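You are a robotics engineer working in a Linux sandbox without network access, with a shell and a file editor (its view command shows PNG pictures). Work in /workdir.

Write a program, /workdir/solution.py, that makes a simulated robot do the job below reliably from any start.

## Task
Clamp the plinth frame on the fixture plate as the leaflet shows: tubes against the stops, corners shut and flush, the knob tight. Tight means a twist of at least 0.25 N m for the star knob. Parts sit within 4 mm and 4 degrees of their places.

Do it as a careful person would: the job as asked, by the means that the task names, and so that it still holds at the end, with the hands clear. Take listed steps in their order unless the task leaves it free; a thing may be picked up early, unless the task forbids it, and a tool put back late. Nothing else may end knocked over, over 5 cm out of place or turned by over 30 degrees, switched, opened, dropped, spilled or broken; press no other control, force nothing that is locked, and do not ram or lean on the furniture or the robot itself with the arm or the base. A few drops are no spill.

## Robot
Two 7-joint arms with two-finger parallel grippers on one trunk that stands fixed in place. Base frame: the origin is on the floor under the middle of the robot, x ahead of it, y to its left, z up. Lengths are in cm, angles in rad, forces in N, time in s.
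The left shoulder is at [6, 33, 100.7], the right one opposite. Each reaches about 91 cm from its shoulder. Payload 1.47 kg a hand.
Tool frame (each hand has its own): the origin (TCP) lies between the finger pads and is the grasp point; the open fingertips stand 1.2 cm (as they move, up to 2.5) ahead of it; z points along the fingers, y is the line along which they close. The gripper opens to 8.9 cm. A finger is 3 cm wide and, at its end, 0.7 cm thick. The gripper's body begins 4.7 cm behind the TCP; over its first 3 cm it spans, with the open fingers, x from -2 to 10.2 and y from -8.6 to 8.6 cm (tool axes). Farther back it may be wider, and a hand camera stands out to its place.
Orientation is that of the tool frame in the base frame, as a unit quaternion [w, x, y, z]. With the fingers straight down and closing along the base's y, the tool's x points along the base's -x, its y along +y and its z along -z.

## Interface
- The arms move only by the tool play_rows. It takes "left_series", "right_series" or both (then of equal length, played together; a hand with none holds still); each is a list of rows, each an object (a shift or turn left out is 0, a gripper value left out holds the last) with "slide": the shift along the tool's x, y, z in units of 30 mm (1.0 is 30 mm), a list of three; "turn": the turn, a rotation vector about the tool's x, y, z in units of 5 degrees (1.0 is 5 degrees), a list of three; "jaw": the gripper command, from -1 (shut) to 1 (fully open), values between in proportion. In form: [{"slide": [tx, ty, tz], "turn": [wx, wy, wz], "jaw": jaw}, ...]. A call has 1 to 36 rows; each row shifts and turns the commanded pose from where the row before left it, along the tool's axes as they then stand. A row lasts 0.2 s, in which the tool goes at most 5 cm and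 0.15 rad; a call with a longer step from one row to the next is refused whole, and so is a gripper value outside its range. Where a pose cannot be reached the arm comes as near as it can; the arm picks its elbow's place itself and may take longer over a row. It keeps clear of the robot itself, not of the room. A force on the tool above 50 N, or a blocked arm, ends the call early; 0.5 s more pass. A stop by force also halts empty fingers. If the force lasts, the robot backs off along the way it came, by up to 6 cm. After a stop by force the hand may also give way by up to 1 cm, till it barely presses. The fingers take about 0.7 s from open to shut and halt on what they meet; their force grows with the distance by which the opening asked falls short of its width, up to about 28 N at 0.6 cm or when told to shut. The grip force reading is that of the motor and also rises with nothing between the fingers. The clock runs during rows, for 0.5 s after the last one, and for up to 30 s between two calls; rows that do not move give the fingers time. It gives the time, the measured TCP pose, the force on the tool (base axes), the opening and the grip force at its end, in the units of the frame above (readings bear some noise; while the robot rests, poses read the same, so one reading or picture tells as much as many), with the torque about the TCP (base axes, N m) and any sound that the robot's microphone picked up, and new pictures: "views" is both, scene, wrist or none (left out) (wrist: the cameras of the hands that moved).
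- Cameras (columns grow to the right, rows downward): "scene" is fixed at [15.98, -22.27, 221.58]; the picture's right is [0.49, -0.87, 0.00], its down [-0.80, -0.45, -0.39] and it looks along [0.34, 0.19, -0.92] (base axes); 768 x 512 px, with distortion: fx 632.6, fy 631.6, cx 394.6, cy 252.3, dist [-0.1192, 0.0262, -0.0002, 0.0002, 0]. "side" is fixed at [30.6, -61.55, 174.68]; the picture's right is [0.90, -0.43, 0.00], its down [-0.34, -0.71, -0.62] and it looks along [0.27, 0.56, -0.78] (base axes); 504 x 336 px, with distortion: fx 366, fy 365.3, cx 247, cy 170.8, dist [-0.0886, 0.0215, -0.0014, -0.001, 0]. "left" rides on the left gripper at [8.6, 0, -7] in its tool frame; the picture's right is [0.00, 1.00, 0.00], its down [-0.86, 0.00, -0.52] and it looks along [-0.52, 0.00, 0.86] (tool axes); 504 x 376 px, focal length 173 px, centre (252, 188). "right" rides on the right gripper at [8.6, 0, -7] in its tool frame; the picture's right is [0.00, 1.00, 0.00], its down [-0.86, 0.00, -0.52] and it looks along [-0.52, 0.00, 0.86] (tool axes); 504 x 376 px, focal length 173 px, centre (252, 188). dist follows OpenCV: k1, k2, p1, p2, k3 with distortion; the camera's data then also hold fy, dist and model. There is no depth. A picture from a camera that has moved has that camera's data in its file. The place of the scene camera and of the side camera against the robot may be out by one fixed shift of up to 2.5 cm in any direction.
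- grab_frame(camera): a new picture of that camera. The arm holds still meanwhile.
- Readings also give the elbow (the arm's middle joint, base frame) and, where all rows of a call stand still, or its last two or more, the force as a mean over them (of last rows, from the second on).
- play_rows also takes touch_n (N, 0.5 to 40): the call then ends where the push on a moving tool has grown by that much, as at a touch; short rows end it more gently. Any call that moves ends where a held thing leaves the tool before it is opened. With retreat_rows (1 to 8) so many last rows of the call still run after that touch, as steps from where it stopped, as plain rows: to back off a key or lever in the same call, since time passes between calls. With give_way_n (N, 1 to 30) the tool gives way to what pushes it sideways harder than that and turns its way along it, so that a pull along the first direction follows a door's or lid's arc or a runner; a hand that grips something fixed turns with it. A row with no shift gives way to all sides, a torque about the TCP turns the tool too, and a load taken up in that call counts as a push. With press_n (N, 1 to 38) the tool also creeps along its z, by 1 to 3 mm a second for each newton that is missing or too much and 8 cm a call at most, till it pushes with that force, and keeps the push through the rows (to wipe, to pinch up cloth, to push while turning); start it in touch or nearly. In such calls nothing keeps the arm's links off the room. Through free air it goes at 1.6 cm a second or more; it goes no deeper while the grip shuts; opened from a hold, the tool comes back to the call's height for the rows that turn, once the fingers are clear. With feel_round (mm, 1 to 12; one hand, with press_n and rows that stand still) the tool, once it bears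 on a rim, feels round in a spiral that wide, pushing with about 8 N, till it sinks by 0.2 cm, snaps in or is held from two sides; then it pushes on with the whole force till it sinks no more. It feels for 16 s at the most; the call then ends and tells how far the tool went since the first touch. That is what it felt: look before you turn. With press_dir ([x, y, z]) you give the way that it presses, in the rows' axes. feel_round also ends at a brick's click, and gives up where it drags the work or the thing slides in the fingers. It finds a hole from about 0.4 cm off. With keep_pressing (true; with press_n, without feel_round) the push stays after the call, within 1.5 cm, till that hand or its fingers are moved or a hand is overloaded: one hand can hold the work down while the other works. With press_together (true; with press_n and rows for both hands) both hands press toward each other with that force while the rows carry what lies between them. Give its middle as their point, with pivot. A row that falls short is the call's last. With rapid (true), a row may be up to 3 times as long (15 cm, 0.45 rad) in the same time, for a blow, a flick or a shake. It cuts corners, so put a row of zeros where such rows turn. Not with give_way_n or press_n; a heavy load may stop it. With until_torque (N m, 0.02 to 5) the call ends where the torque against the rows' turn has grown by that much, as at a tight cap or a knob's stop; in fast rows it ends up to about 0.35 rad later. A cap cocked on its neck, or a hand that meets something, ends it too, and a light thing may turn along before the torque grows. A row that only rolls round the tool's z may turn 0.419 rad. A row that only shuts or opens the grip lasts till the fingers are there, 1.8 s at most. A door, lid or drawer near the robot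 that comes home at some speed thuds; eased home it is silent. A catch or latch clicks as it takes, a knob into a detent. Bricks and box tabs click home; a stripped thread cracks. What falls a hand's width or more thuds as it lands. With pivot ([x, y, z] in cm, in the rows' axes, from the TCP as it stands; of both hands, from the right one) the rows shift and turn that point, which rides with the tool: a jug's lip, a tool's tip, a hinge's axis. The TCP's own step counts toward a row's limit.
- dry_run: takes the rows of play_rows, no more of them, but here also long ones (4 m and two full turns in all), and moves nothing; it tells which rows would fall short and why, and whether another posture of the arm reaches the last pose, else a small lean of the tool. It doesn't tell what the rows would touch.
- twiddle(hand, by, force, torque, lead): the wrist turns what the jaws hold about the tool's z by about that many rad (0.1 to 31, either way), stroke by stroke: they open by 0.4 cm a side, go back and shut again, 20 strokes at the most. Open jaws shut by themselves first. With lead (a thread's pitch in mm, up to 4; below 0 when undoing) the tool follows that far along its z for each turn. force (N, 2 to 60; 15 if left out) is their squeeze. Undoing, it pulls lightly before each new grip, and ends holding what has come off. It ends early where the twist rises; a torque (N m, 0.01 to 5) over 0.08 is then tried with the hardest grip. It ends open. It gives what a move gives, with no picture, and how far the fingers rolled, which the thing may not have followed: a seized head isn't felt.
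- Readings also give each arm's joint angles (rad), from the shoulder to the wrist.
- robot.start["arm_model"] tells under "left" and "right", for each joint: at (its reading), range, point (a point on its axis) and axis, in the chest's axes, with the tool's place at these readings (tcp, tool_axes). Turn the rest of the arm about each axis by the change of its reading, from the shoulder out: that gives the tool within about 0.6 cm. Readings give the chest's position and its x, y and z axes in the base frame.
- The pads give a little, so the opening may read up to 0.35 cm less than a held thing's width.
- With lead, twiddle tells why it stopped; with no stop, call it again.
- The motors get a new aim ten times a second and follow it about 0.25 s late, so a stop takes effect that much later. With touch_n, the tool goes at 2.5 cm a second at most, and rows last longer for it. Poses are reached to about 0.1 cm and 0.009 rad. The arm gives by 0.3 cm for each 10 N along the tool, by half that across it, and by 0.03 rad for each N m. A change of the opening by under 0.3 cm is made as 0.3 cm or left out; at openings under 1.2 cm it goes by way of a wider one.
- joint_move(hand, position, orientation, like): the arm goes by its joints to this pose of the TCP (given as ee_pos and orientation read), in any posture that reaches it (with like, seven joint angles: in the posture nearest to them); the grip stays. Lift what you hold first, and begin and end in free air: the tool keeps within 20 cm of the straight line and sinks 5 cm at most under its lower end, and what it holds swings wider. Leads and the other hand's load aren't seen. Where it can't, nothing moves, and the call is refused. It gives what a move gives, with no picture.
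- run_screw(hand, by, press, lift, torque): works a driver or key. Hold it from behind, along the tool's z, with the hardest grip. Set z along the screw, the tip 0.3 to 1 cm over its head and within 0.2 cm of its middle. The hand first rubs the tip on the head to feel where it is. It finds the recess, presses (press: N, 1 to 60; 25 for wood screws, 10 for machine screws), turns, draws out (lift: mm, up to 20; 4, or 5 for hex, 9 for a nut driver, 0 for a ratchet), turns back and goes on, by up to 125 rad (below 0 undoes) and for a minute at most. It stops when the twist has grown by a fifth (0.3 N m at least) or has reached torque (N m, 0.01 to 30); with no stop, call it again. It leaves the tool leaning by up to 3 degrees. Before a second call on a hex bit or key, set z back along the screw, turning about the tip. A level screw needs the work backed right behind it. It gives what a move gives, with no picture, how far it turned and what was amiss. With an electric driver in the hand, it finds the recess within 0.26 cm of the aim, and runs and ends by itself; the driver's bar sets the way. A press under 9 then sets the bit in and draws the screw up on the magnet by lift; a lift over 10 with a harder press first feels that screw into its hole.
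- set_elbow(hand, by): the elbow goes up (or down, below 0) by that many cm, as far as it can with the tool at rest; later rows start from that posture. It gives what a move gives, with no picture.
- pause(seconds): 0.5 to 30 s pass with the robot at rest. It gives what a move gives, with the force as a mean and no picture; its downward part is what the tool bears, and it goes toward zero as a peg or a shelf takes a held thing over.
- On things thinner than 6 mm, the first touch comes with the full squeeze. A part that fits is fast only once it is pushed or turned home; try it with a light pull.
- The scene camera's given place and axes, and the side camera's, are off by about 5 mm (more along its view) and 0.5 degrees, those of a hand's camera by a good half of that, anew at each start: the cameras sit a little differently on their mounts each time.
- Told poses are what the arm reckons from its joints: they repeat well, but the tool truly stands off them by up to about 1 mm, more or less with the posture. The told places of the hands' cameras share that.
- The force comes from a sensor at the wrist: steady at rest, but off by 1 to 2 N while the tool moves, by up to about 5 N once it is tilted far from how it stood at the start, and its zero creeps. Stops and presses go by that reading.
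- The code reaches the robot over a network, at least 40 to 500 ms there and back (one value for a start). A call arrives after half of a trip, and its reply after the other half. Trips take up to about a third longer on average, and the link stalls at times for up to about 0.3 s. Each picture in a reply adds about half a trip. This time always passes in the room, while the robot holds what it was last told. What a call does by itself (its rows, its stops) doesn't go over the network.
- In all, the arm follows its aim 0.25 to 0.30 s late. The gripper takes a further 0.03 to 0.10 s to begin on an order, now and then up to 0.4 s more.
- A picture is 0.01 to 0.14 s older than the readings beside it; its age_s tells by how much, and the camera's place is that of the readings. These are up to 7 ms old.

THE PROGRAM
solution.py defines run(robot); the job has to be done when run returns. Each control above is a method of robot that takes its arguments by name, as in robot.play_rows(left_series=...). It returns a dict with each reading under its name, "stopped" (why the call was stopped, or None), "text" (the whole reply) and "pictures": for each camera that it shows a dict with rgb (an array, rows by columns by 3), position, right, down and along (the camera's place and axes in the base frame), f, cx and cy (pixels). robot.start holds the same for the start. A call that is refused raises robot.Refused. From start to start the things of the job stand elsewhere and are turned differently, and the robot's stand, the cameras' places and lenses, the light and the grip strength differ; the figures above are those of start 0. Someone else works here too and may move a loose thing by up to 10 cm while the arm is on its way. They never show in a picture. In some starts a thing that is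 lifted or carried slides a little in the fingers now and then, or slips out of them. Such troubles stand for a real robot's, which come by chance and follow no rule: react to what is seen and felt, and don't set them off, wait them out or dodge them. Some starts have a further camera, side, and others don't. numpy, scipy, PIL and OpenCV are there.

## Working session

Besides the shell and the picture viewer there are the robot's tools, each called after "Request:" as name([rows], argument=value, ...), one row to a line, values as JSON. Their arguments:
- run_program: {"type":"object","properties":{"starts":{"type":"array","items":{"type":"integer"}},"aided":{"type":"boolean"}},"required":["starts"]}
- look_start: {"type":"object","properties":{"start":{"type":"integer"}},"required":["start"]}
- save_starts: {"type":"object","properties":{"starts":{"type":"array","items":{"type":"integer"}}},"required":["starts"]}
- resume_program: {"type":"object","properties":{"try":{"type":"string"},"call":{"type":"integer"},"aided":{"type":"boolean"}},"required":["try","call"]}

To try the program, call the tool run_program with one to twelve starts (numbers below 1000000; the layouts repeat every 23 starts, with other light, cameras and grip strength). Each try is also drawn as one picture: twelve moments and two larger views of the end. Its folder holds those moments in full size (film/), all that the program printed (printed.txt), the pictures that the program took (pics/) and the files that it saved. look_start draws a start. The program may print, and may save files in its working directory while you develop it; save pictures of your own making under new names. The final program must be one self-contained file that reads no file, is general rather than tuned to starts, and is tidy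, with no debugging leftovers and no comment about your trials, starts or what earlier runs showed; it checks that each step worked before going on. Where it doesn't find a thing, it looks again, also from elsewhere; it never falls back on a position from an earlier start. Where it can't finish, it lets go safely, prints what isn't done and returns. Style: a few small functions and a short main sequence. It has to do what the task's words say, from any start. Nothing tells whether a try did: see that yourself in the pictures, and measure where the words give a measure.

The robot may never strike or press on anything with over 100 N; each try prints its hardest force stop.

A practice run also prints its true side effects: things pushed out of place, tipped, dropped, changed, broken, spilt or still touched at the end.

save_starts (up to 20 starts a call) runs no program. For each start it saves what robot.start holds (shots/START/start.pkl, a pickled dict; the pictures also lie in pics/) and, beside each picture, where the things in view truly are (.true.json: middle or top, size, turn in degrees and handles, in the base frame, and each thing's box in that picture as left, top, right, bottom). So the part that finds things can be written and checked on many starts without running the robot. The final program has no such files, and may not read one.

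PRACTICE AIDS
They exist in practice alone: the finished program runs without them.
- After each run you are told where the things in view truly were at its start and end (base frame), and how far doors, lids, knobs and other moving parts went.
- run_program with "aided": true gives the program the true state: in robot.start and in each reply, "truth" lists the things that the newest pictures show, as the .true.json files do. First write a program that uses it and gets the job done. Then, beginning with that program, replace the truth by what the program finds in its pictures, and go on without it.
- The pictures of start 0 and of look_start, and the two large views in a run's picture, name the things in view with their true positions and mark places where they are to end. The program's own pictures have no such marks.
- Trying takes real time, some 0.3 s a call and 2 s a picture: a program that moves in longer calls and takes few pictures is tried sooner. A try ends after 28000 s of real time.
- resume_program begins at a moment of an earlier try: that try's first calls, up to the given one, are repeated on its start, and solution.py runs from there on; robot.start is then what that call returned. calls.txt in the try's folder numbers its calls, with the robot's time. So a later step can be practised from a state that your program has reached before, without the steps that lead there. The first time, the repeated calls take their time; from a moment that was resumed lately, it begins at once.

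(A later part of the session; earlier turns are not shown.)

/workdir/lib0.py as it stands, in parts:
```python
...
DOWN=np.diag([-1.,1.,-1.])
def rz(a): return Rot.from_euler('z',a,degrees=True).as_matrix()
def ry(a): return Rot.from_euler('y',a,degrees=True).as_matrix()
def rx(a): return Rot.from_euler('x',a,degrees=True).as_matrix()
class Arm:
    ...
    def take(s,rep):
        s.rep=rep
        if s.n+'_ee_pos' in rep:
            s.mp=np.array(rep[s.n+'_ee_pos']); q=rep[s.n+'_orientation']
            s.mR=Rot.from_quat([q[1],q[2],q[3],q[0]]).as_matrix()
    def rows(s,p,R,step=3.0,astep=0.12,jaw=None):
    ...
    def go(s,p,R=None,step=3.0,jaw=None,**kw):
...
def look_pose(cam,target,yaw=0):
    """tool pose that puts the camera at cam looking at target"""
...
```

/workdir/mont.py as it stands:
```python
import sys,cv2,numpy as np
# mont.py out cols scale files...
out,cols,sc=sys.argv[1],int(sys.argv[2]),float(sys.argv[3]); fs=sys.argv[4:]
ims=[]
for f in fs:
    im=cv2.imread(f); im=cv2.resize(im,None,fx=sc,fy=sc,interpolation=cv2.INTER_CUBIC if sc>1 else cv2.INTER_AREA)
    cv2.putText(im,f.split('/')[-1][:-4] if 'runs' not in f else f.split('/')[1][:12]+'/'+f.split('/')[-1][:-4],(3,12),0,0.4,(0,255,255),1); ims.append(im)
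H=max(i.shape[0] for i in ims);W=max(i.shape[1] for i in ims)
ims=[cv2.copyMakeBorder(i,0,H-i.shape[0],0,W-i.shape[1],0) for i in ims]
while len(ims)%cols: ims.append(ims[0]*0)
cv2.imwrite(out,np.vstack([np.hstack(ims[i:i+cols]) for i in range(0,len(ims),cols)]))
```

View /workdir/v/m.png

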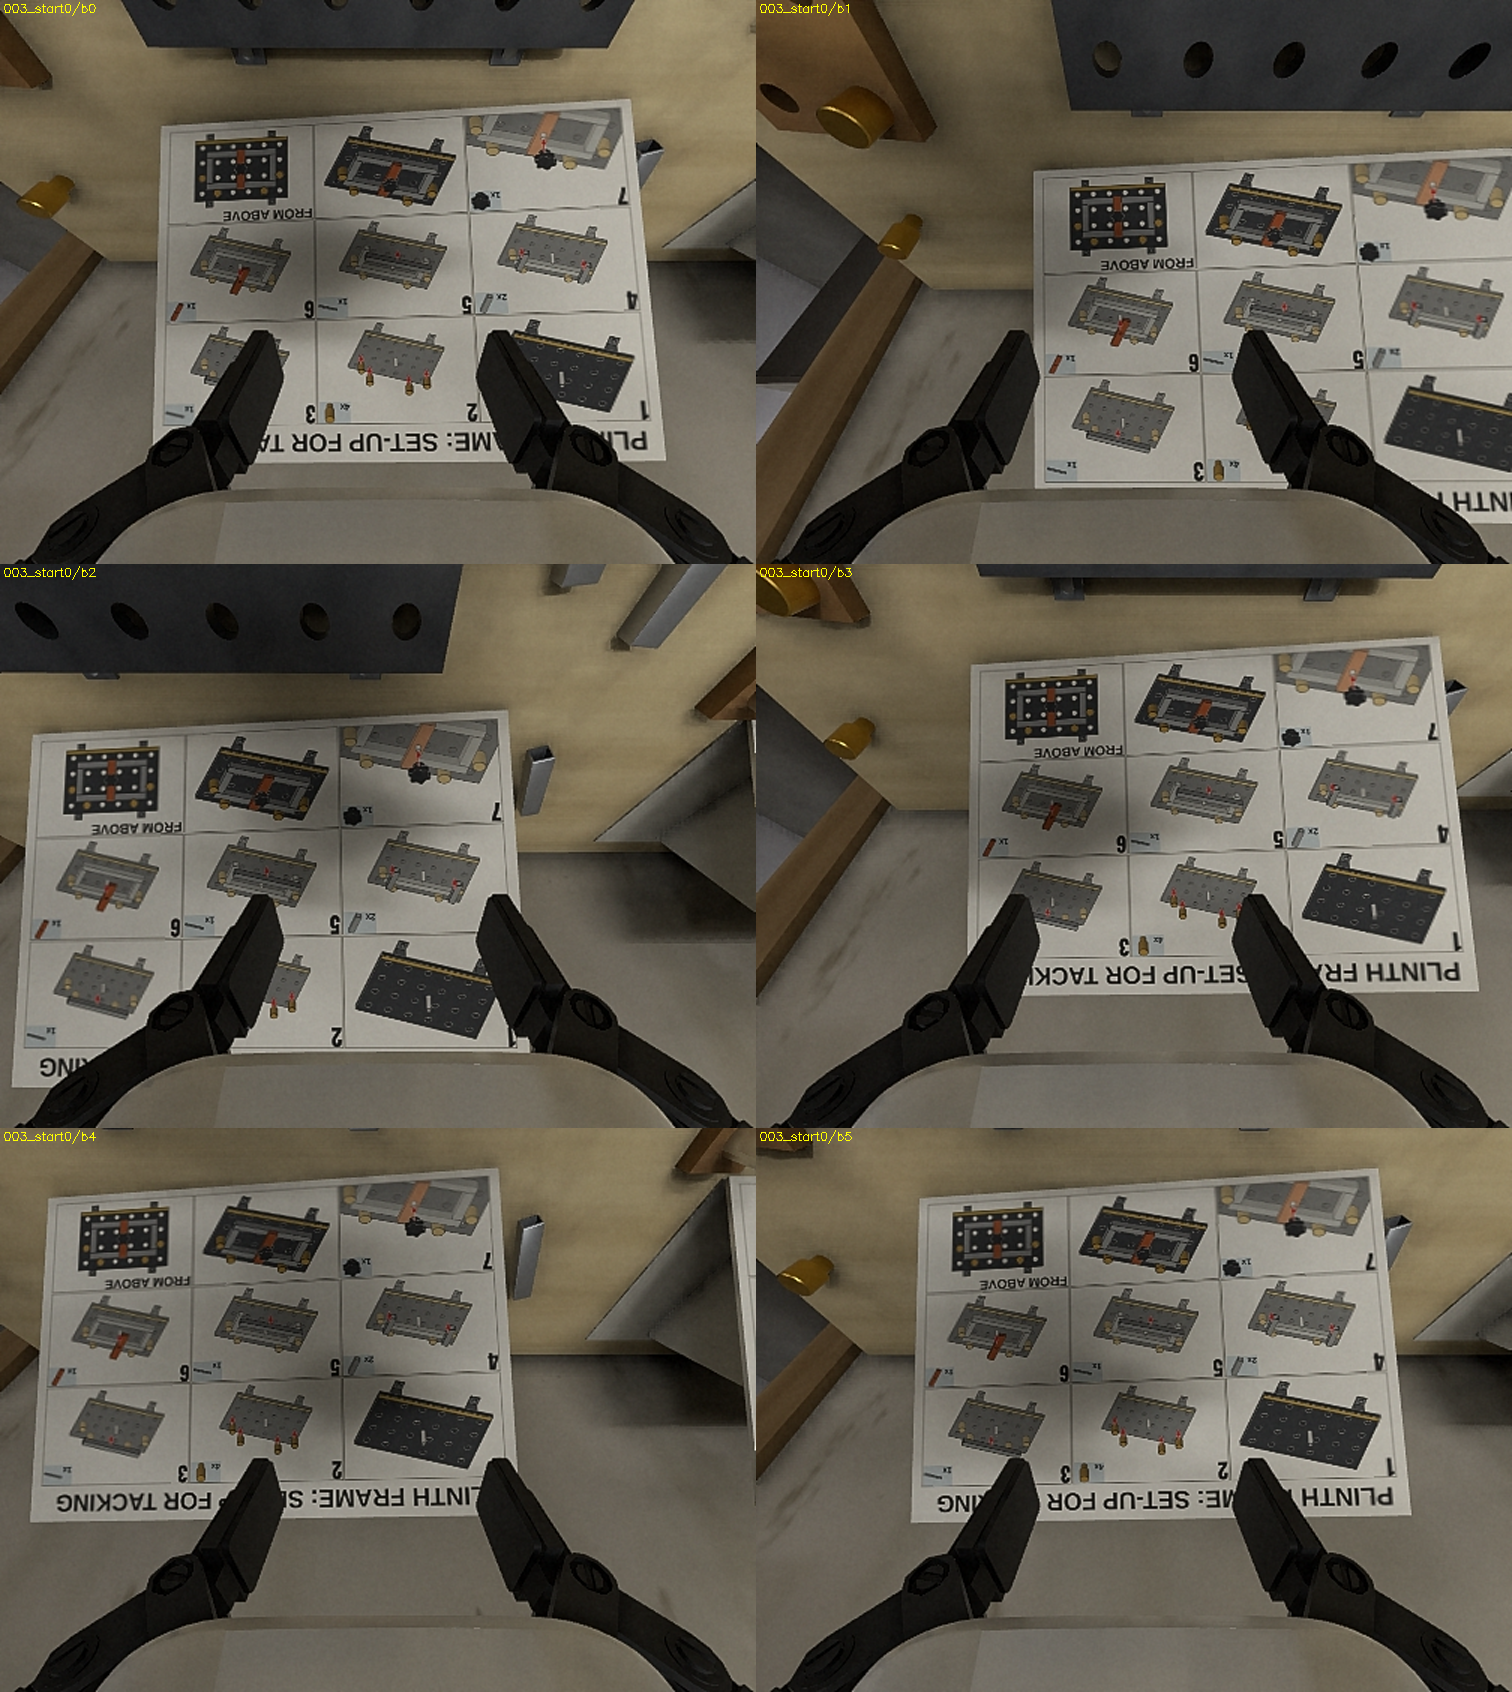

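View /workdir/v/m2.png

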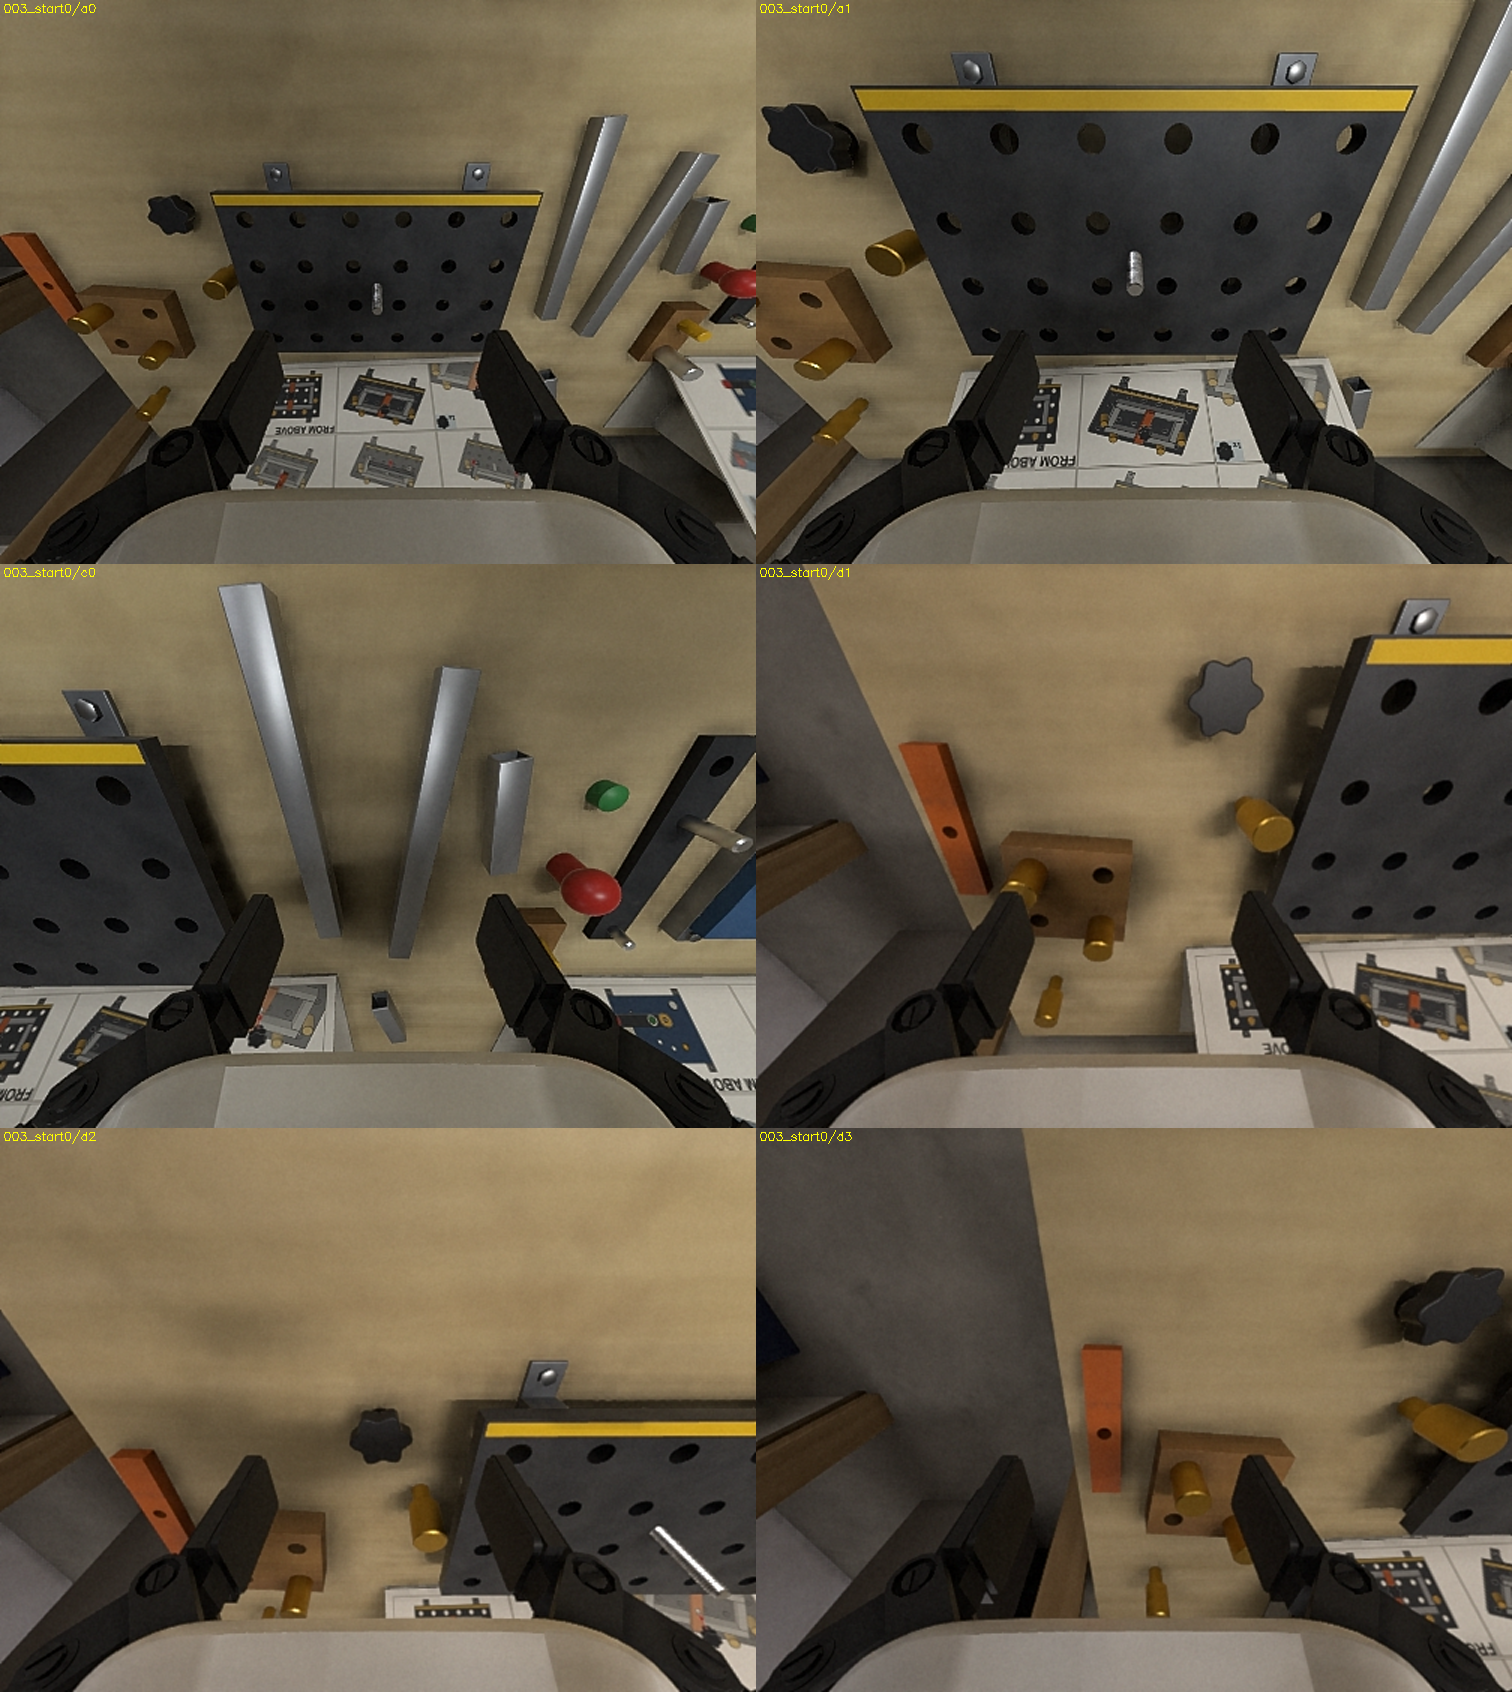

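```bash
cd /workdir && python3 -c "
import cv2,numpy as np
im=cv2.imread('runs/003_start0/b1.png')[90:330,175:504][::-1,::-1]
cv2.imwrite('v/l.png',cv2.resize(im,None,fx=4.5,fy=4.5,interpolation=cv2.INTER_CUBIC))
"
```

```text
(no output)
```

View /workdir/v/l.png

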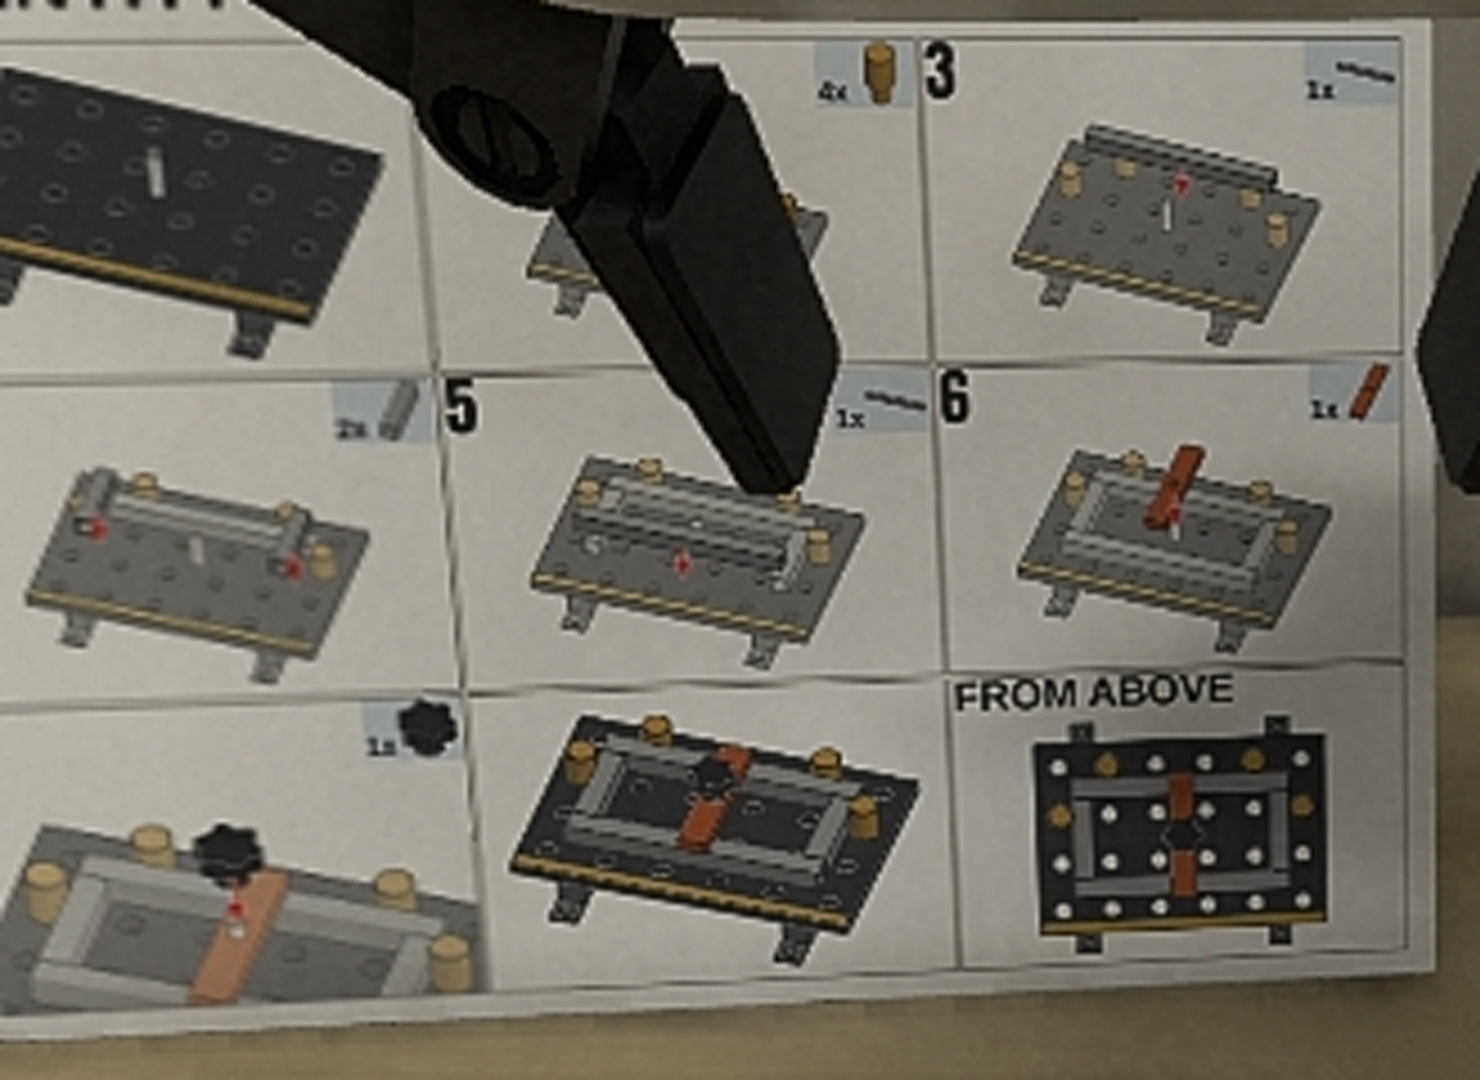

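```bash
cd /workdir && cat >> lib0.py <<'E'
def quat(R):
    q=Rot.from_matrix(R).as_quat(); return [q[3],q[0],q[1],q[2]]
def jm(a,p,R,**kw):
    rep=a.r.joint_move(hand=a.n,position=list(map(float,p)),orientation=quat(R),**kw); a.take(rep); a.p=np.array(p,float); a.R=R
    print('jm',a.n,a.mp,rep[a.n+'_joint angles'],rep['stopped'])
def jaw(a,w):
    rep=a.r.play_rows(**{a.n+'_series':[{'jaw':2*w/8.9-1}]}); a.take(rep); print('jaw',w,rep[a.n+'_grip_width'],rep[a.n+'_finger_force'],rep['time_s'])
E
cat > ex2.py <<'E'
def run(robot):
    L=Arm(robot,'left'); Rr=Arm(robot,'right')
    L.go([44,30,110],DOWN)
    Rr.go([50,-15,100],DOWN)
    Rr.go([50,-15,100],rz(90)@DOWN); print(Rr.rep['right_joint angles'])
    p,R=look_pose(np.array([50,12,106.]),[50,-15,106],yaw=-90)
    print(p,R)
    rep=robot.dry_run(left_series=L.rows(p,R)); print({k:v for k,v in rep.items()})
    L.go(p,R)
    def snap(n):
        L.snap(n); pickle.dump((Rr.mp,Rr.mR,Rr.rep['right_grip_width']),open(n+'_R.pkl','wb')); Rr.snap(n+'_own')
    for w in (8.9,6,4,2.5,0):
        jaw(Rr,w); snap(f'f{w}')
    jaw(Rr,2.5)
    Rr.go([50,-15,100],rz(180)@DOWN); print(Rr.rep['right_joint angles']); snap('s1')
    Rr.go([50,-15,92],rz(180)@DOWN); snap('s2')
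    Rr.go([50,-15,92],rz(270)@DOWN); snap('s3'); print(Rr.rep['right_joint angles'])
    Rr.go([50,-5,103],rz(270)@DOWN); snap('s4')
    Rr.go([50,-5,103],rz(180)@DOWN); snap('s5')
    L.go([44,30,110],DOWN)
    # fingertip depth by touch
    Rr.go([45,-5,80],rz(180)@DOWN)
    for w in (8.9,6,4,2.5,0):
        jaw(Rr,w); Rr.go([45,-5,77.2])
        rep=Rr.go([45,-5,74.5],step=0.1,touch_n=3); print(w,rep['right_ee_pos'],rep['right_force'],rep['stopped'])
        Rr.go([45,-5,78])
    print(rep['text'])
E
cat lib0.py ex2.py > solution.py
```

```text
(no output)
```

Request:
run_program(starts=[0], aided=true)

```text
start 0: the program ran to its end; ended at 72 s after 58 calls; force stops 0; side effects: none; picture: runs/004_start0/film.png
truly, at the start (base frame, cm): locating stop middle [61.4, -11.2, 76.5], turned 46.0 degrees; locating stop middle [72.0, -22.8, 76.9], turned -95.0 degrees; locating stop middle [65.9, -27.9, 76.9], turned -95.0 degrees; locating stop middle [84.1, -29.3, 76.5], turned 5.0 degrees; long tube middle [56.8, 27.3, 75.0], turned 5.0 degrees; short tube middle [57.0, 40.8, 75.0], turned -171.0 degrees; short tube middle [83.6, 33.7, 75.0], turned -162.0 degrees; long tube middle [59.7, 35.3, 75.0], turned -5.0 degrees; clamp bar middle [63.1, -34.0, 74.6], turned 88.0 degrees; star knob middle [54.1, -14.8, 75.3], turned 35.0 degrees; push cap middle [55.5, 47.5, 74.8], turned -90.0 degrees; ball handle middle [61.5, 47.0, 76.5], turned -90.0 degrees; angle stop middle [68.5, 46.0, 76.5], turned -90.0 degrees; bending lever middle [60.7, 53.5, 76.2], turned 0.0 degrees; tall stop middle [73.5, 46.0, 77.3], turned -90.0 degrees; short stop rack middle [71.0, 46.0, 75.0], turned -90.0 degrees
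truly, at the end (base frame, cm): locating stop middle [61.4, -11.2, 76.5], turned 46.0 degrees; locating stop middle [72.0, -22.8, 76.9], turned -95.0 degrees; locating stop middle [65.9, -27.9, 76.9], turned -95.0 degrees; locating stop middle [84.1, -29.3, 76.5], turned 5.0 degrees; long tube middle [56.8, 27.3, 75.0], turned 5.0 degrees; short tube middle [57.0, 40.8, 75.0], turned -171.0 degrees; short tube middle [83.6, 33.7, 75.0], turned -162.0 degrees; long tube middle [59.7, 35.3, 75.0], turned -5.0 degrees; clamp bar middle [63.1, -34.0, 74.6], turned 88.0 degrees; star knob middle [54.1, -14.8, 75.3], turned 35.0 degrees; square stop rack middle [69.0, -25.3, 75.2], turned -95.0 degrees; ball handle middle [61.5, 47.0, 76.5], turned -90.0 degrees; leaflet middle [86.5, 7.4, 87.3], turned -87.0 degrees; angle stop middle [68.5, 46.0, 76.5], turned -90.0 degrees
ng as the tool got at [45.   -4.9  76.14]
6 [45.0, -4.9, 76.14] [0.4, -0.3, 0.9] stopped in row 13 (right hand): the force on the tool changed by as much as was asked; the commanded pose now lies on the row's line, as far along as the tool got
jaw 4 3.94 0.1 56.9
go right [45, -5, 74.5] stopped stopped in row 9 (right hand): the force on the tool changed by as much as was asked; the commanded pose now lies on the row's line, as far along as the tool got at [45.   -5.05 76.45]
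4 [45.0, -5.05, 76.45] [0.2, 0.1, 0.1] stopped in row 9 (right hand): the force on the tool changed by as much as was asked; the commanded pose now lies on the row's line, as far along as the tool got
jaw 2.5 2.48 0.1 62.1
go right [45, -5, 74.5] stopped stopped in row 8 (right hand): the force on the tool changed by as much as was asked; the commanded pose now lies on the row's line, as far along as the tool got at [45.01 -5.02 76.53]
2.5 [45.01, -5.02, 76.53] [0.0, -0.2, 0.4] stopped in row 8 (right hand): the force on the tool changed by as much as was asked; the commanded pose now lies on the row's line, as far along as the tool got
jaw 0 0.0 22.8 67.2
go right [45, -5, 74.5] stopped stopped in row 10 (right hand): the force on the tool changed by as much as was asked; the commanded pose now lies on the row's line, as far along as the tool got at [44.96 -5.01 76.47]
0 [44.96, -5.01, 76.47] [-0.1, 0.1, 0.6] stopped in row 10 (right hand): the force on the tool changed by as much as was asked; the commanded pose now lies on the row's line, as far along as the tool got
time_s: 70.7
left_ee_pos: [43.95, 30.03, 110.09]
left_orientation: [0.002, -0.002, 1.0, 0.003]
left_force: [0.2, 0.2, 0.0]
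left_moment: [-0.03, 0.03, 0.0]
left_grip_width: 8.87
left_finger_force: 0.1
left_joint angles: [2.042, -1.309, -0.798, 1.866, -1.007, 2.183, -2.084]
left_elbow: [21.8, 55.7, 111.81]
right_ee_pos: [44.96, -5.01, 76.47]
right_orientation: [-0.001, 1.0, 0.0, 0.001]
right_force: [-0.1, 0.1, 0.6]
right_moment: [-0.01, -0.03, 0.0]
right_grip_width: 0.0
right_finger_force: 23.0
right_joint angles: [-0.18, 0.541, 0.805, 2.173, -0.637, 0.675, 1.07]
right_elbow: [24.59, -32.5, 123.89]
right joints allow a turn about the tool's z of: [3.142, -4.363]
chest position: [0.0, 0.01, 100.69]
chest axes: [[1.0, 0.0, 0.0], [0.0, 1.0, 0.0], [0.0, 0.0, 1.0]]
stopped in row 10 (right hand): the force on the tool changed by as much as was asked; the commanded pose now lies on the row's line, as far along as the tool got
```

```bash
cd /workdir && R=runs/004_start0; cut -c1-600 $R/printed.txt | head -24; cat > ov.py <<'E'
import pickle,cv2,numpy as np,sys
R='runs/004_start0/'
def proj(pic,P):
    d=P-pic['position']; z=d@pic['along']
    return np.stack([pic['cx']+pic['f']*(d@pic['right'])/z,pic['cy']+pic['f']*(d@pic['down'])/z],-1)
def plane(n,ax,off=0,zr=(-26,4),s=22,w=13):
    pic=pickle.load(open(R+n+'.pkl','rb'))[0]; p,Rm,wd=pickle.load(open(R+n+'_R.pkl','rb'))
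    u,z=np.meshgrid(np.arange(-w,w,1/s),np.arange(zr[0],zr[1],1/s))
    P=np.zeros(u.shape+(3,)); P[...,ax]=u; P[...,2]=z; P[...,1-ax]=off
    uv=proj(pic,P@Rm.T+p).astype(np.float32)
    im=cv2.remap(pic['rgb'][...,::-1].copy(),uv[...,0],uv[...,1],cv2.INTER_CUBIC)
    im=(255*(im/255.)**0.6).astype(np.uint8)
    o=im.copy()
    for k in range(-w,w+1,2):
        k+=w%2
        cv2.line(o,(int((k+w)*s),0),(int((k+w)*s),9999),(0,255,255),1); cv2.putText(im,str(k),(int((k+w)*s),12),0,.4,(0,0,255))
    for k in range(zr[0],zr[1],2):
        cv2.line(o,(0,int((k-zr[0])*s)),(9999,int((k-zr[0])*s)),(0,255,255),1); cv2.putText(im,str(k),(0,int((k-zr[0])*s)),0,.4,(0,0,255))
    return cv2.addWeighted(im,.75,o,.25,0)
a=np.hstack([plane('f8.9',1),plane('f2.5',1),plane('s1',0)])
b=np.hstack([plane('s3',1),plane('s2',0),plane('s5',0)])
cv2.imwrite('v/m.png',np.vstack([a,b]))
E
python3 ov.py
```

```text
[-1.237, -0.272, 1.501, 1.939, 0.29, 1.232, 1.73]
[ 50.           1.56193048 109.74255322] [[ 4.16333634e-17  1.00000000e+00  5.55111512e-17]
 [ 5.16993538e-01  4.16333634e-17 -8.55989300e-01]
 [-8.55989300e-01  5.55111512e-17 -5.16993538e-01]]
{'stopped': None, 'text': 'left hand would fall short: row 14, 15, 16 (row 14: joint 2, 7 at its end (1 is at the shoulder); short by 1.6 cm and 0.105 rad; another posture of the arm reaches the last pose)', 'left hand would fall short': 'row 14, 15, 16 (row 14: joint 2, 7 at its end (1 is at the shoulder); short by 1.6 cm and 0.105 rad; another posture of the arm reaches the last pose)', 'truth': [{'name': 'locating stop', 'centre': [61.4, -11.2, 76.5], 'size': [2.5, 2.5, 5.0], 'yaw': 46.0, 'tilt': 0, 'foot_top_z': [74.0, 79.0]}, {'name': 'locating stop', 'centre': [72.0, -22.8, 76.9], 'size'
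go left [ 50.           1.56193048 109.74255322] stopped None at [ 48.87   6.6  109.74]
jaw 8.9 8.87 0.0 13.4
jaw 6 5.98 0.0 14.9
jaw 4 4.01 0.1 16.3
jaw 2.5 2.48 0.1 17.8
jaw 0 0.0 22.6 19.2
jaw 2.5 2.48 0.0 20.8
[-1.103, 0.003, 1.492, 1.943, -0.003, 1.203, 0.389]
[-0.976, 0.552, 1.529, 2.068, -0.616, 1.126, -0.735]
jaw 8.9 8.87 0.0 42.9
go right [45, -5, 74.5] stopped stopped in row 23 (right hand): the force on the tool changed by as much as was asked; the commanded pose now lies on the row's line, as far along as the tool got at [45.04 -5.03 75.27]
8.9 [45.04, -5.03, 75.27] [0.5, -0.2, 0.5] stopped in row 23 (right hand): the force on the tool changed by as much as was asked; the commanded pose now lies on the row's line, as far along as the tool got
jaw 6 5.95 0.1 50.9
go right [45, -5, 74.5] stopped stopped in row 13 (right hand): the force on the tool changed by as much as was asked; the commanded pose now lies on the row's line, as far along as the tool got at [45.   -4.9  76.14]
6 [45.0, -4.9, 76.14] [0.4, -0.3, 0.9] stopped in row 13 (right hand): the force on the tool changed by as much as was asked; the commanded pose now lies on the row's line, as far along as the tool got
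jaw 4 3.94 0.1 56.9
go right [45, -5, 74.5] stopped stopped in row 9 (right hand): the force on the tool changed by as much as was asked; the commanded pose now lies on the row's line, as far along as the tool got at [45.   -5.05 76.45]
4 [45.0, -5.05, 76.45] [0.2, 0.1, 0.1] stopped in row 9 (right hand): the force on the tool changed by as much as was asked; the commanded pose now lies on the row's line, as far along as the tool got
jaw 2.5 2.48 0.1 62.1
```

View /workdir/v/m.png

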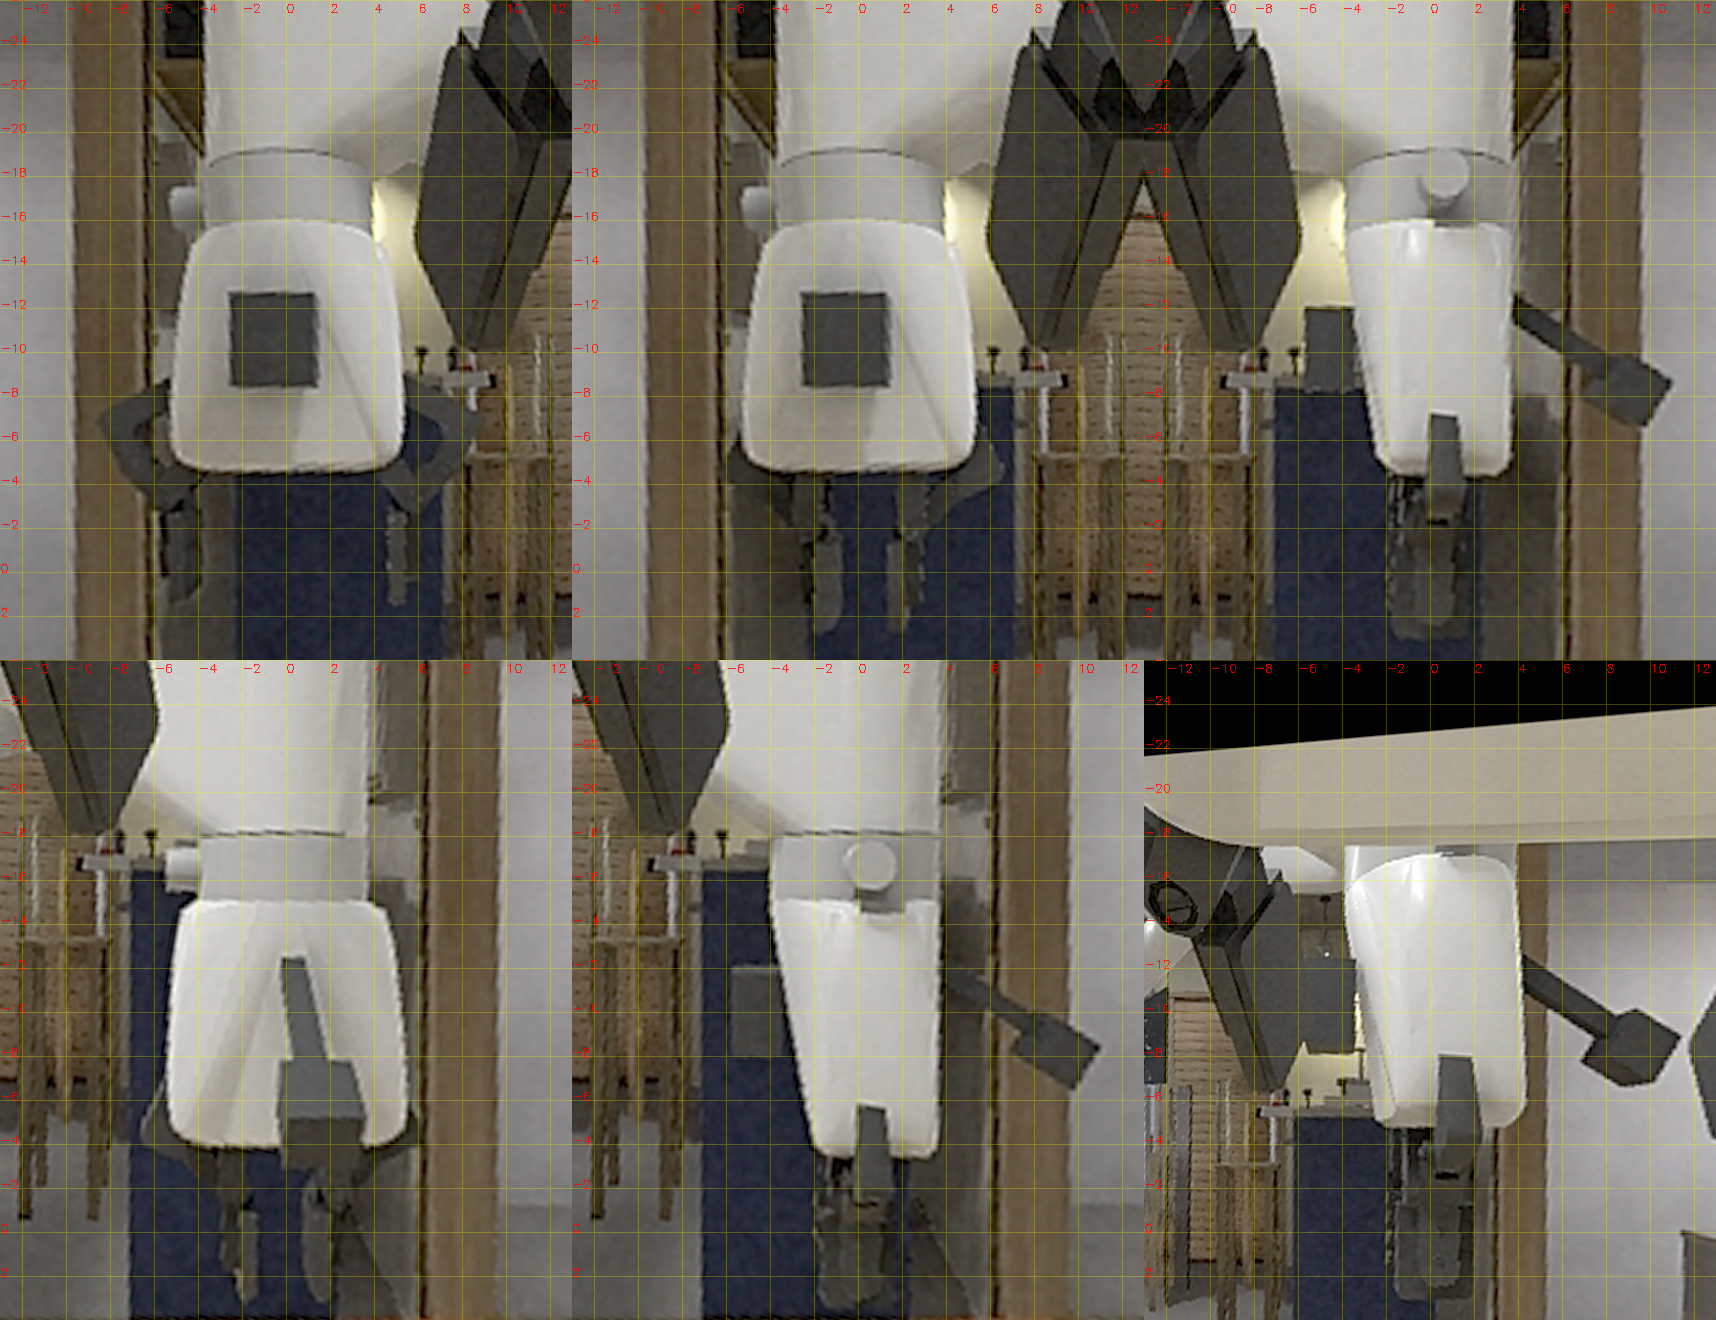

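```bash
cd /workdir && python3 -c "
import pickle
for s in range(23):
    d=pickle.load(open(f'shots/{s}/start.pkl','rb')); print(s,d['left_joint angles'],d['right_joint angles'])
"
cat >> lib0.py <<'E'
def ori(h,t=0,r=0): return rz(h)@ry(-t)@rx(180+r)
def cam_pose(c,h,t):
    R=ori(h,t); return np.array(c,float)-R@np.array([8.6,0,-7]),R
E
cat > ex3.py <<'E'
def run(robot):
    L=Arm(robot,'left'); Rr=Arm(robot,'right')
    jm(L,[45,33,102],ori(0,20),like=[0,0,0,1.8,0,1.4,0])
    jm(Rr,[45,-33,102],ori(0,20),like=[0,0,0,1.8,0,1.4,0])
    for i,(c,h,t) in enumerate([((62,8,104),0,31),((62,6,96),0,31),((60,8,96),-90,31),((66,14,98),60,0),((72,6,98),0,0),((50,6,90),0,55),((64,25,86),-90,70),((50,30,104),0,31),((76,36,104),0,31)]):
        if i==7: L.go([55,25,100],ori(0,31))
        p,R=cam_pose(c,h,t); p[2]=max(p[2],85 if i<5 else 79); L.go(p,R); L.snap(f'L{i}'); print(L.rep['left_joint angles'])
    L.go([45,33,102],ori(0,20))
    for i,(c,h,t) in enumerate([((50,-18,104),0,31),((76,-24,104),0,31),((62,0,104),0,31),((62,2,96),80,31),((60,-6,98),-20,0),((66,-22,92),0,31)]):
        p,R=cam_pose(c,h,t); Rr.go(p,R); Rr.snap(f'R{i}'); print(Rr.rep['right_joint angles'])
    Rr.go([45,-33,102],ori(0,20))
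    for x in (78,82,86,88,90,92,94):
        ok=[]
        for t in (0,10,20,30,35,40,45,50,55,60,70):
            rep=robot.dry_run(left_series=L.rows([x,33,76.5],ori(0,t),step=4))
            ok.append((t,'short' not in rep['text'] or 'no row' in rep['text']))
            if x==78 and t in(0,40): print(rep['text'])
        print(x,[t for t,o in ok if o])
E
cat lib0.py ex3.py > solution.py
```

```text
0 [1.316, -0.478, -0.878, 2.171, -0.375, 1.309, -2.543] [-0.929, -0.271, 0.141, 2.065, 0.038, 1.344, 2.34]
1 [0.665, -0.374, -0.281, 2.194, -0.105, 1.311, -2.712] [-0.485, 0.145, -0.267, 1.799, 0.04, 1.203, 2.379]
2 [1.47, -0.595, -0.876, 2.152, -0.452, 1.417, -2.379] [-0.428, 0.133, -0.264, 1.719, 0.035, 1.292, 2.445]
3 [0.703, -0.199, -0.227, 2.033, -0.047, 1.302, -2.649] [1.398, -0.546, -0.785, 2.011, -0.375, 1.539, -2.438]
4 [-0.55, -0.271, -0.25, 2.155, -0.068, 1.25, 2.374] [-0.18, 0.145, -0.534, 1.66, 0.075, 1.358, 2.416]
5 [1.342, -0.38, -0.946, 2.107, -0.319, 1.279, -2.615] [-0.929, -0.269, 0.143, 2.103, 0.038, 1.306, 2.34]
6 [0.672, -0.342, -0.271, 2.145, -0.093, 1.328, -2.7] [1.414, -0.539, -0.822, 2.087, -0.389, 1.449, -2.423]
7 [0.684, -0.265, -0.239, 1.991, -0.063, 1.408, -2.677] [1.435, -0.44, -0.874, 2.14, -0.346, 1.311, -2.438]
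8 [0.675, -0.335, -0.272, 2.159, -0.093, 1.306, -2.7] [-0.494, 0.145, -0.267, 1.799, 0.04, 1.204, 2.368]
9 [0.656, -0.354, -0.257, 2.04, -0.089, 1.445, -2.716] [1.407, -0.538, -0.799, 2.033, -0.377, 1.506, -2.433]
10 [1.408, -0.553, -0.855, 2.19, -0.417, 1.354, -2.412] [-0.251, 0.147, -0.476, 1.751, 0.07, 1.262, 2.395]
11 [0.698, -0.227, -0.234, 1.998, -0.054, 1.365, -2.66] [1.098, -0.579, -0.426, 2.089, -0.227, 1.588, -2.41]
12 [1.089, -0.471, -0.41, 2.026, -0.182, 1.553, -2.419] [-0.22, 0.15, -0.538, 1.742, 0.08, 1.271, 2.365]
13 [0.675, -0.314, -0.265, 2.18, -0.086, 1.265, -2.695] [-0.494, 0.143, -0.267, 1.799, 0.04, 1.204, 2.368]
14 [0.688, -0.281, -0.255, 2.087, -0.073, 1.328, -2.681] [1.37, -0.623, -0.812, 2.189, -0.443, 1.426, -2.412]
15 [0.656, -0.387, -0.276, 2.166, -0.105, 1.351, -2.719] [-0.925, -0.271, 0.141, 2.094, 0.038, 1.314, 2.342]
16 [-0.929, -0.255, 0.141, 1.876, 0.033, 1.517, 2.347] [-0.436, 0.147, -0.326, 1.799, 0.051, 1.203, 2.365]
17 [-0.562, -0.267, -0.229, 2.171, -0.065, 1.232, 2.379] [0.923, -0.168, -0.408, 2.009, -0.068, 1.286, -2.602]
18 [0.689, -0.272, -0.25, 2.063, -0.068, 1.342, -2.677] [1.396, -0.553, -0.794, 2.046, -0.386, 1.508, -2.433]
19 [1.058, -0.379, -0.372, 1.979, -0.134, 1.518, -2.426] [1.375, -0.592, -0.785, 2.093, -0.407, 1.499, -2.428]
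20 [1.253, -0.354, -0.735, 2.142, -0.248, 1.276, -2.519] [-0.297, 0.14, -0.463, 1.71, 0.066, 1.306, 2.368]
21 [1.059, -0.466, -0.387, 2.004, -0.169, 1.574, -2.433] [1.033, -0.386, -0.36, 2.018, -0.133, 1.487, -2.431]
22 [1.061, -0.571, -0.407, 2.1, -0.215, 1.573, -2.424] [1.389, -0.565, -0.838, 2.185, -0.419, 1.377, -2.417]
```

Request:
run_program(starts=[13], aided=true)

```text
start 13: the program ran to its end; ended at 83 s after 112 calls; force stops 0; side effects: none; picture: runs/005_start13/film.png
truly, at the start (base frame, cm): locating stop middle [74.6, -22.1, 76.9], turned -88.0 degrees; locating stop middle [88.0, -20.7, 75.3], turned 91.0 degrees; locating stop middle [69.2, -18.8, 76.5], turned 89.0 degrees; locating stop middle [77.4, -34.4, 75.3], turned 177.0 degrees; long tube middle [60.2, 26.9, 75.0], turned 7.0 degrees; short tube middle [51.5, 40.0, 75.0], turned 164.0 degrees; short tube middle [77.8, 33.2, 75.0], turned -125.0 degrees; long tube middle [57.0, 32.6, 75.0], turned 2.0 degrees; clamp bar middle [45.5, -22.6, 74.6], turned -146.0 degrees; star knob middle [61.6, -25.7, 75.3], turned -64.0 degrees; push cap middle [55.5, 47.5, 74.8], turned -90.0 degrees; ball handle middle [61.5, 47.0, 76.5], turned -90.0 degrees
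truly, at the end (base frame, cm): locating stop middle [74.6, -22.1, 76.9], turned -88.0 degrees; locating stop middle [88.0, -20.7, 75.3], turned 91.0 degrees; locating stop middle [69.2, -18.8, 76.5], turned 89.0 degrees; locating stop middle [77.4, -34.4, 75.3], turned 177.0 degrees; long tube middle [60.2, 26.9, 75.0], turned 7.0 degrees; short tube middle [51.5, 40.0, 75.0], turned 164.0 degrees; short tube middle [77.8, 33.2, 75.0], turned -125.0 degrees; long tube middle [57.0, 32.6, 75.0], turned 2.0 degrees; clamp bar middle [45.5, -22.6, 74.6], turned -146.0 degrees; star knob middle [61.6, -25.7, 75.3], turned -64.0 degrees; push cap middle [55.5, 47.5, 74.8], turned -90.0 degrees; ball handle middle [61.9, 47.8, 76.5], turned -72.0 degrees; angle stop middle [68.5, 46.0, 76.5], turned -90.0 degrees; bending lever middle [60.7, 53.5, 76.2], turned 0.0 degrees; tall stop middle [73.5, 46.0, 77.3], turned -90.0 degrees; short stop rack middle [71.0, 46.0, 75.0], turned -90.0 degrees
jm left [ 44.96  33.06 101.97] [-0.667, -0.677, 0.56, 2.501, 0.499, 0.93, -0.393] None
jm right [ 45.   -33.   102.01] [-0.67, -0.675, 0.565, 2.496, 0.496, 0.934, -0.386] None
[-1.401, -0.482, 1.852, 2.147, 0.428, 0.407, 0.243]
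[-1.628, -0.599, 2.166, 2.143, 0.576, 0.239, 0.202]
[-2.426, -0.515, 2.552, 1.838, 1.007, 1.028, -1.993]
[-1.974, -0.866, 2.025, 1.407, 0.775, 1.346, 1.072]
[-2.11, -0.827, 2.208, 1.307, 0.653, 1.321, 0.098]
go left [50.80130696  6.         79.        ] stopped None at [51.35  6.14 79.87]
[-1.677, -0.757, 2.587, 2.403, 0.901, -0.637, 0.22]
go left [64.         21.36352489 79.        ] stopped None at [61.79 17.49 79.58]
[-3.04, -1.456, 2.574, 0.99, -1.314, -1.662, 0.864]
go left [55, 25, 100] stopped None at [54.8  26.   98.67]
[-1.487, -0.672, 1.121, 2.416, -1.981, -0.817, 2.082]
[-2.763, -1.093, 1.871, 1.004, -1.833, -1.148, 2.517]
[-0.552, -0.627, 1.052, 2.662, 0.728, 0.41, -0.075]
[-2.231, -0.569, 2.278, 1.801, 0.679, 0.48, -0.284]
[-1.438, -0.637, 1.944, 1.955, 0.496, 0.518, 0.339]
[-2.334, -0.572, 2.658, 1.752, 1.044, 0.827, -1.693]
[-1.642, -0.583, 2.025, 1.784, 0.574, 1.145, 0.552]
[-2.239, -0.499, 2.562, 2.19, 0.988, 0.049, -0.527]
left hand would fall short: row 8, 9, 10, 11 (row 8: the arm is stretched; short by 4.0 cm and 0.035 rad; another posture of the arm reaches the last pose)
every row is in reach
78 [35, 40, 45, 50, 55, 60, 70]
82 [45, 50, 55, 60, 70]
86 [55, 60, 70]
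88 [60, 70]
90 [60, 70]
92 [70]
94 []
```

```bash
cd /workdir && R=runs/005_start13; python3 mont.py v/m.png 3 1.0 $R/L[0-8].png $R/R[0-5].png
```

```text
(no output)
```

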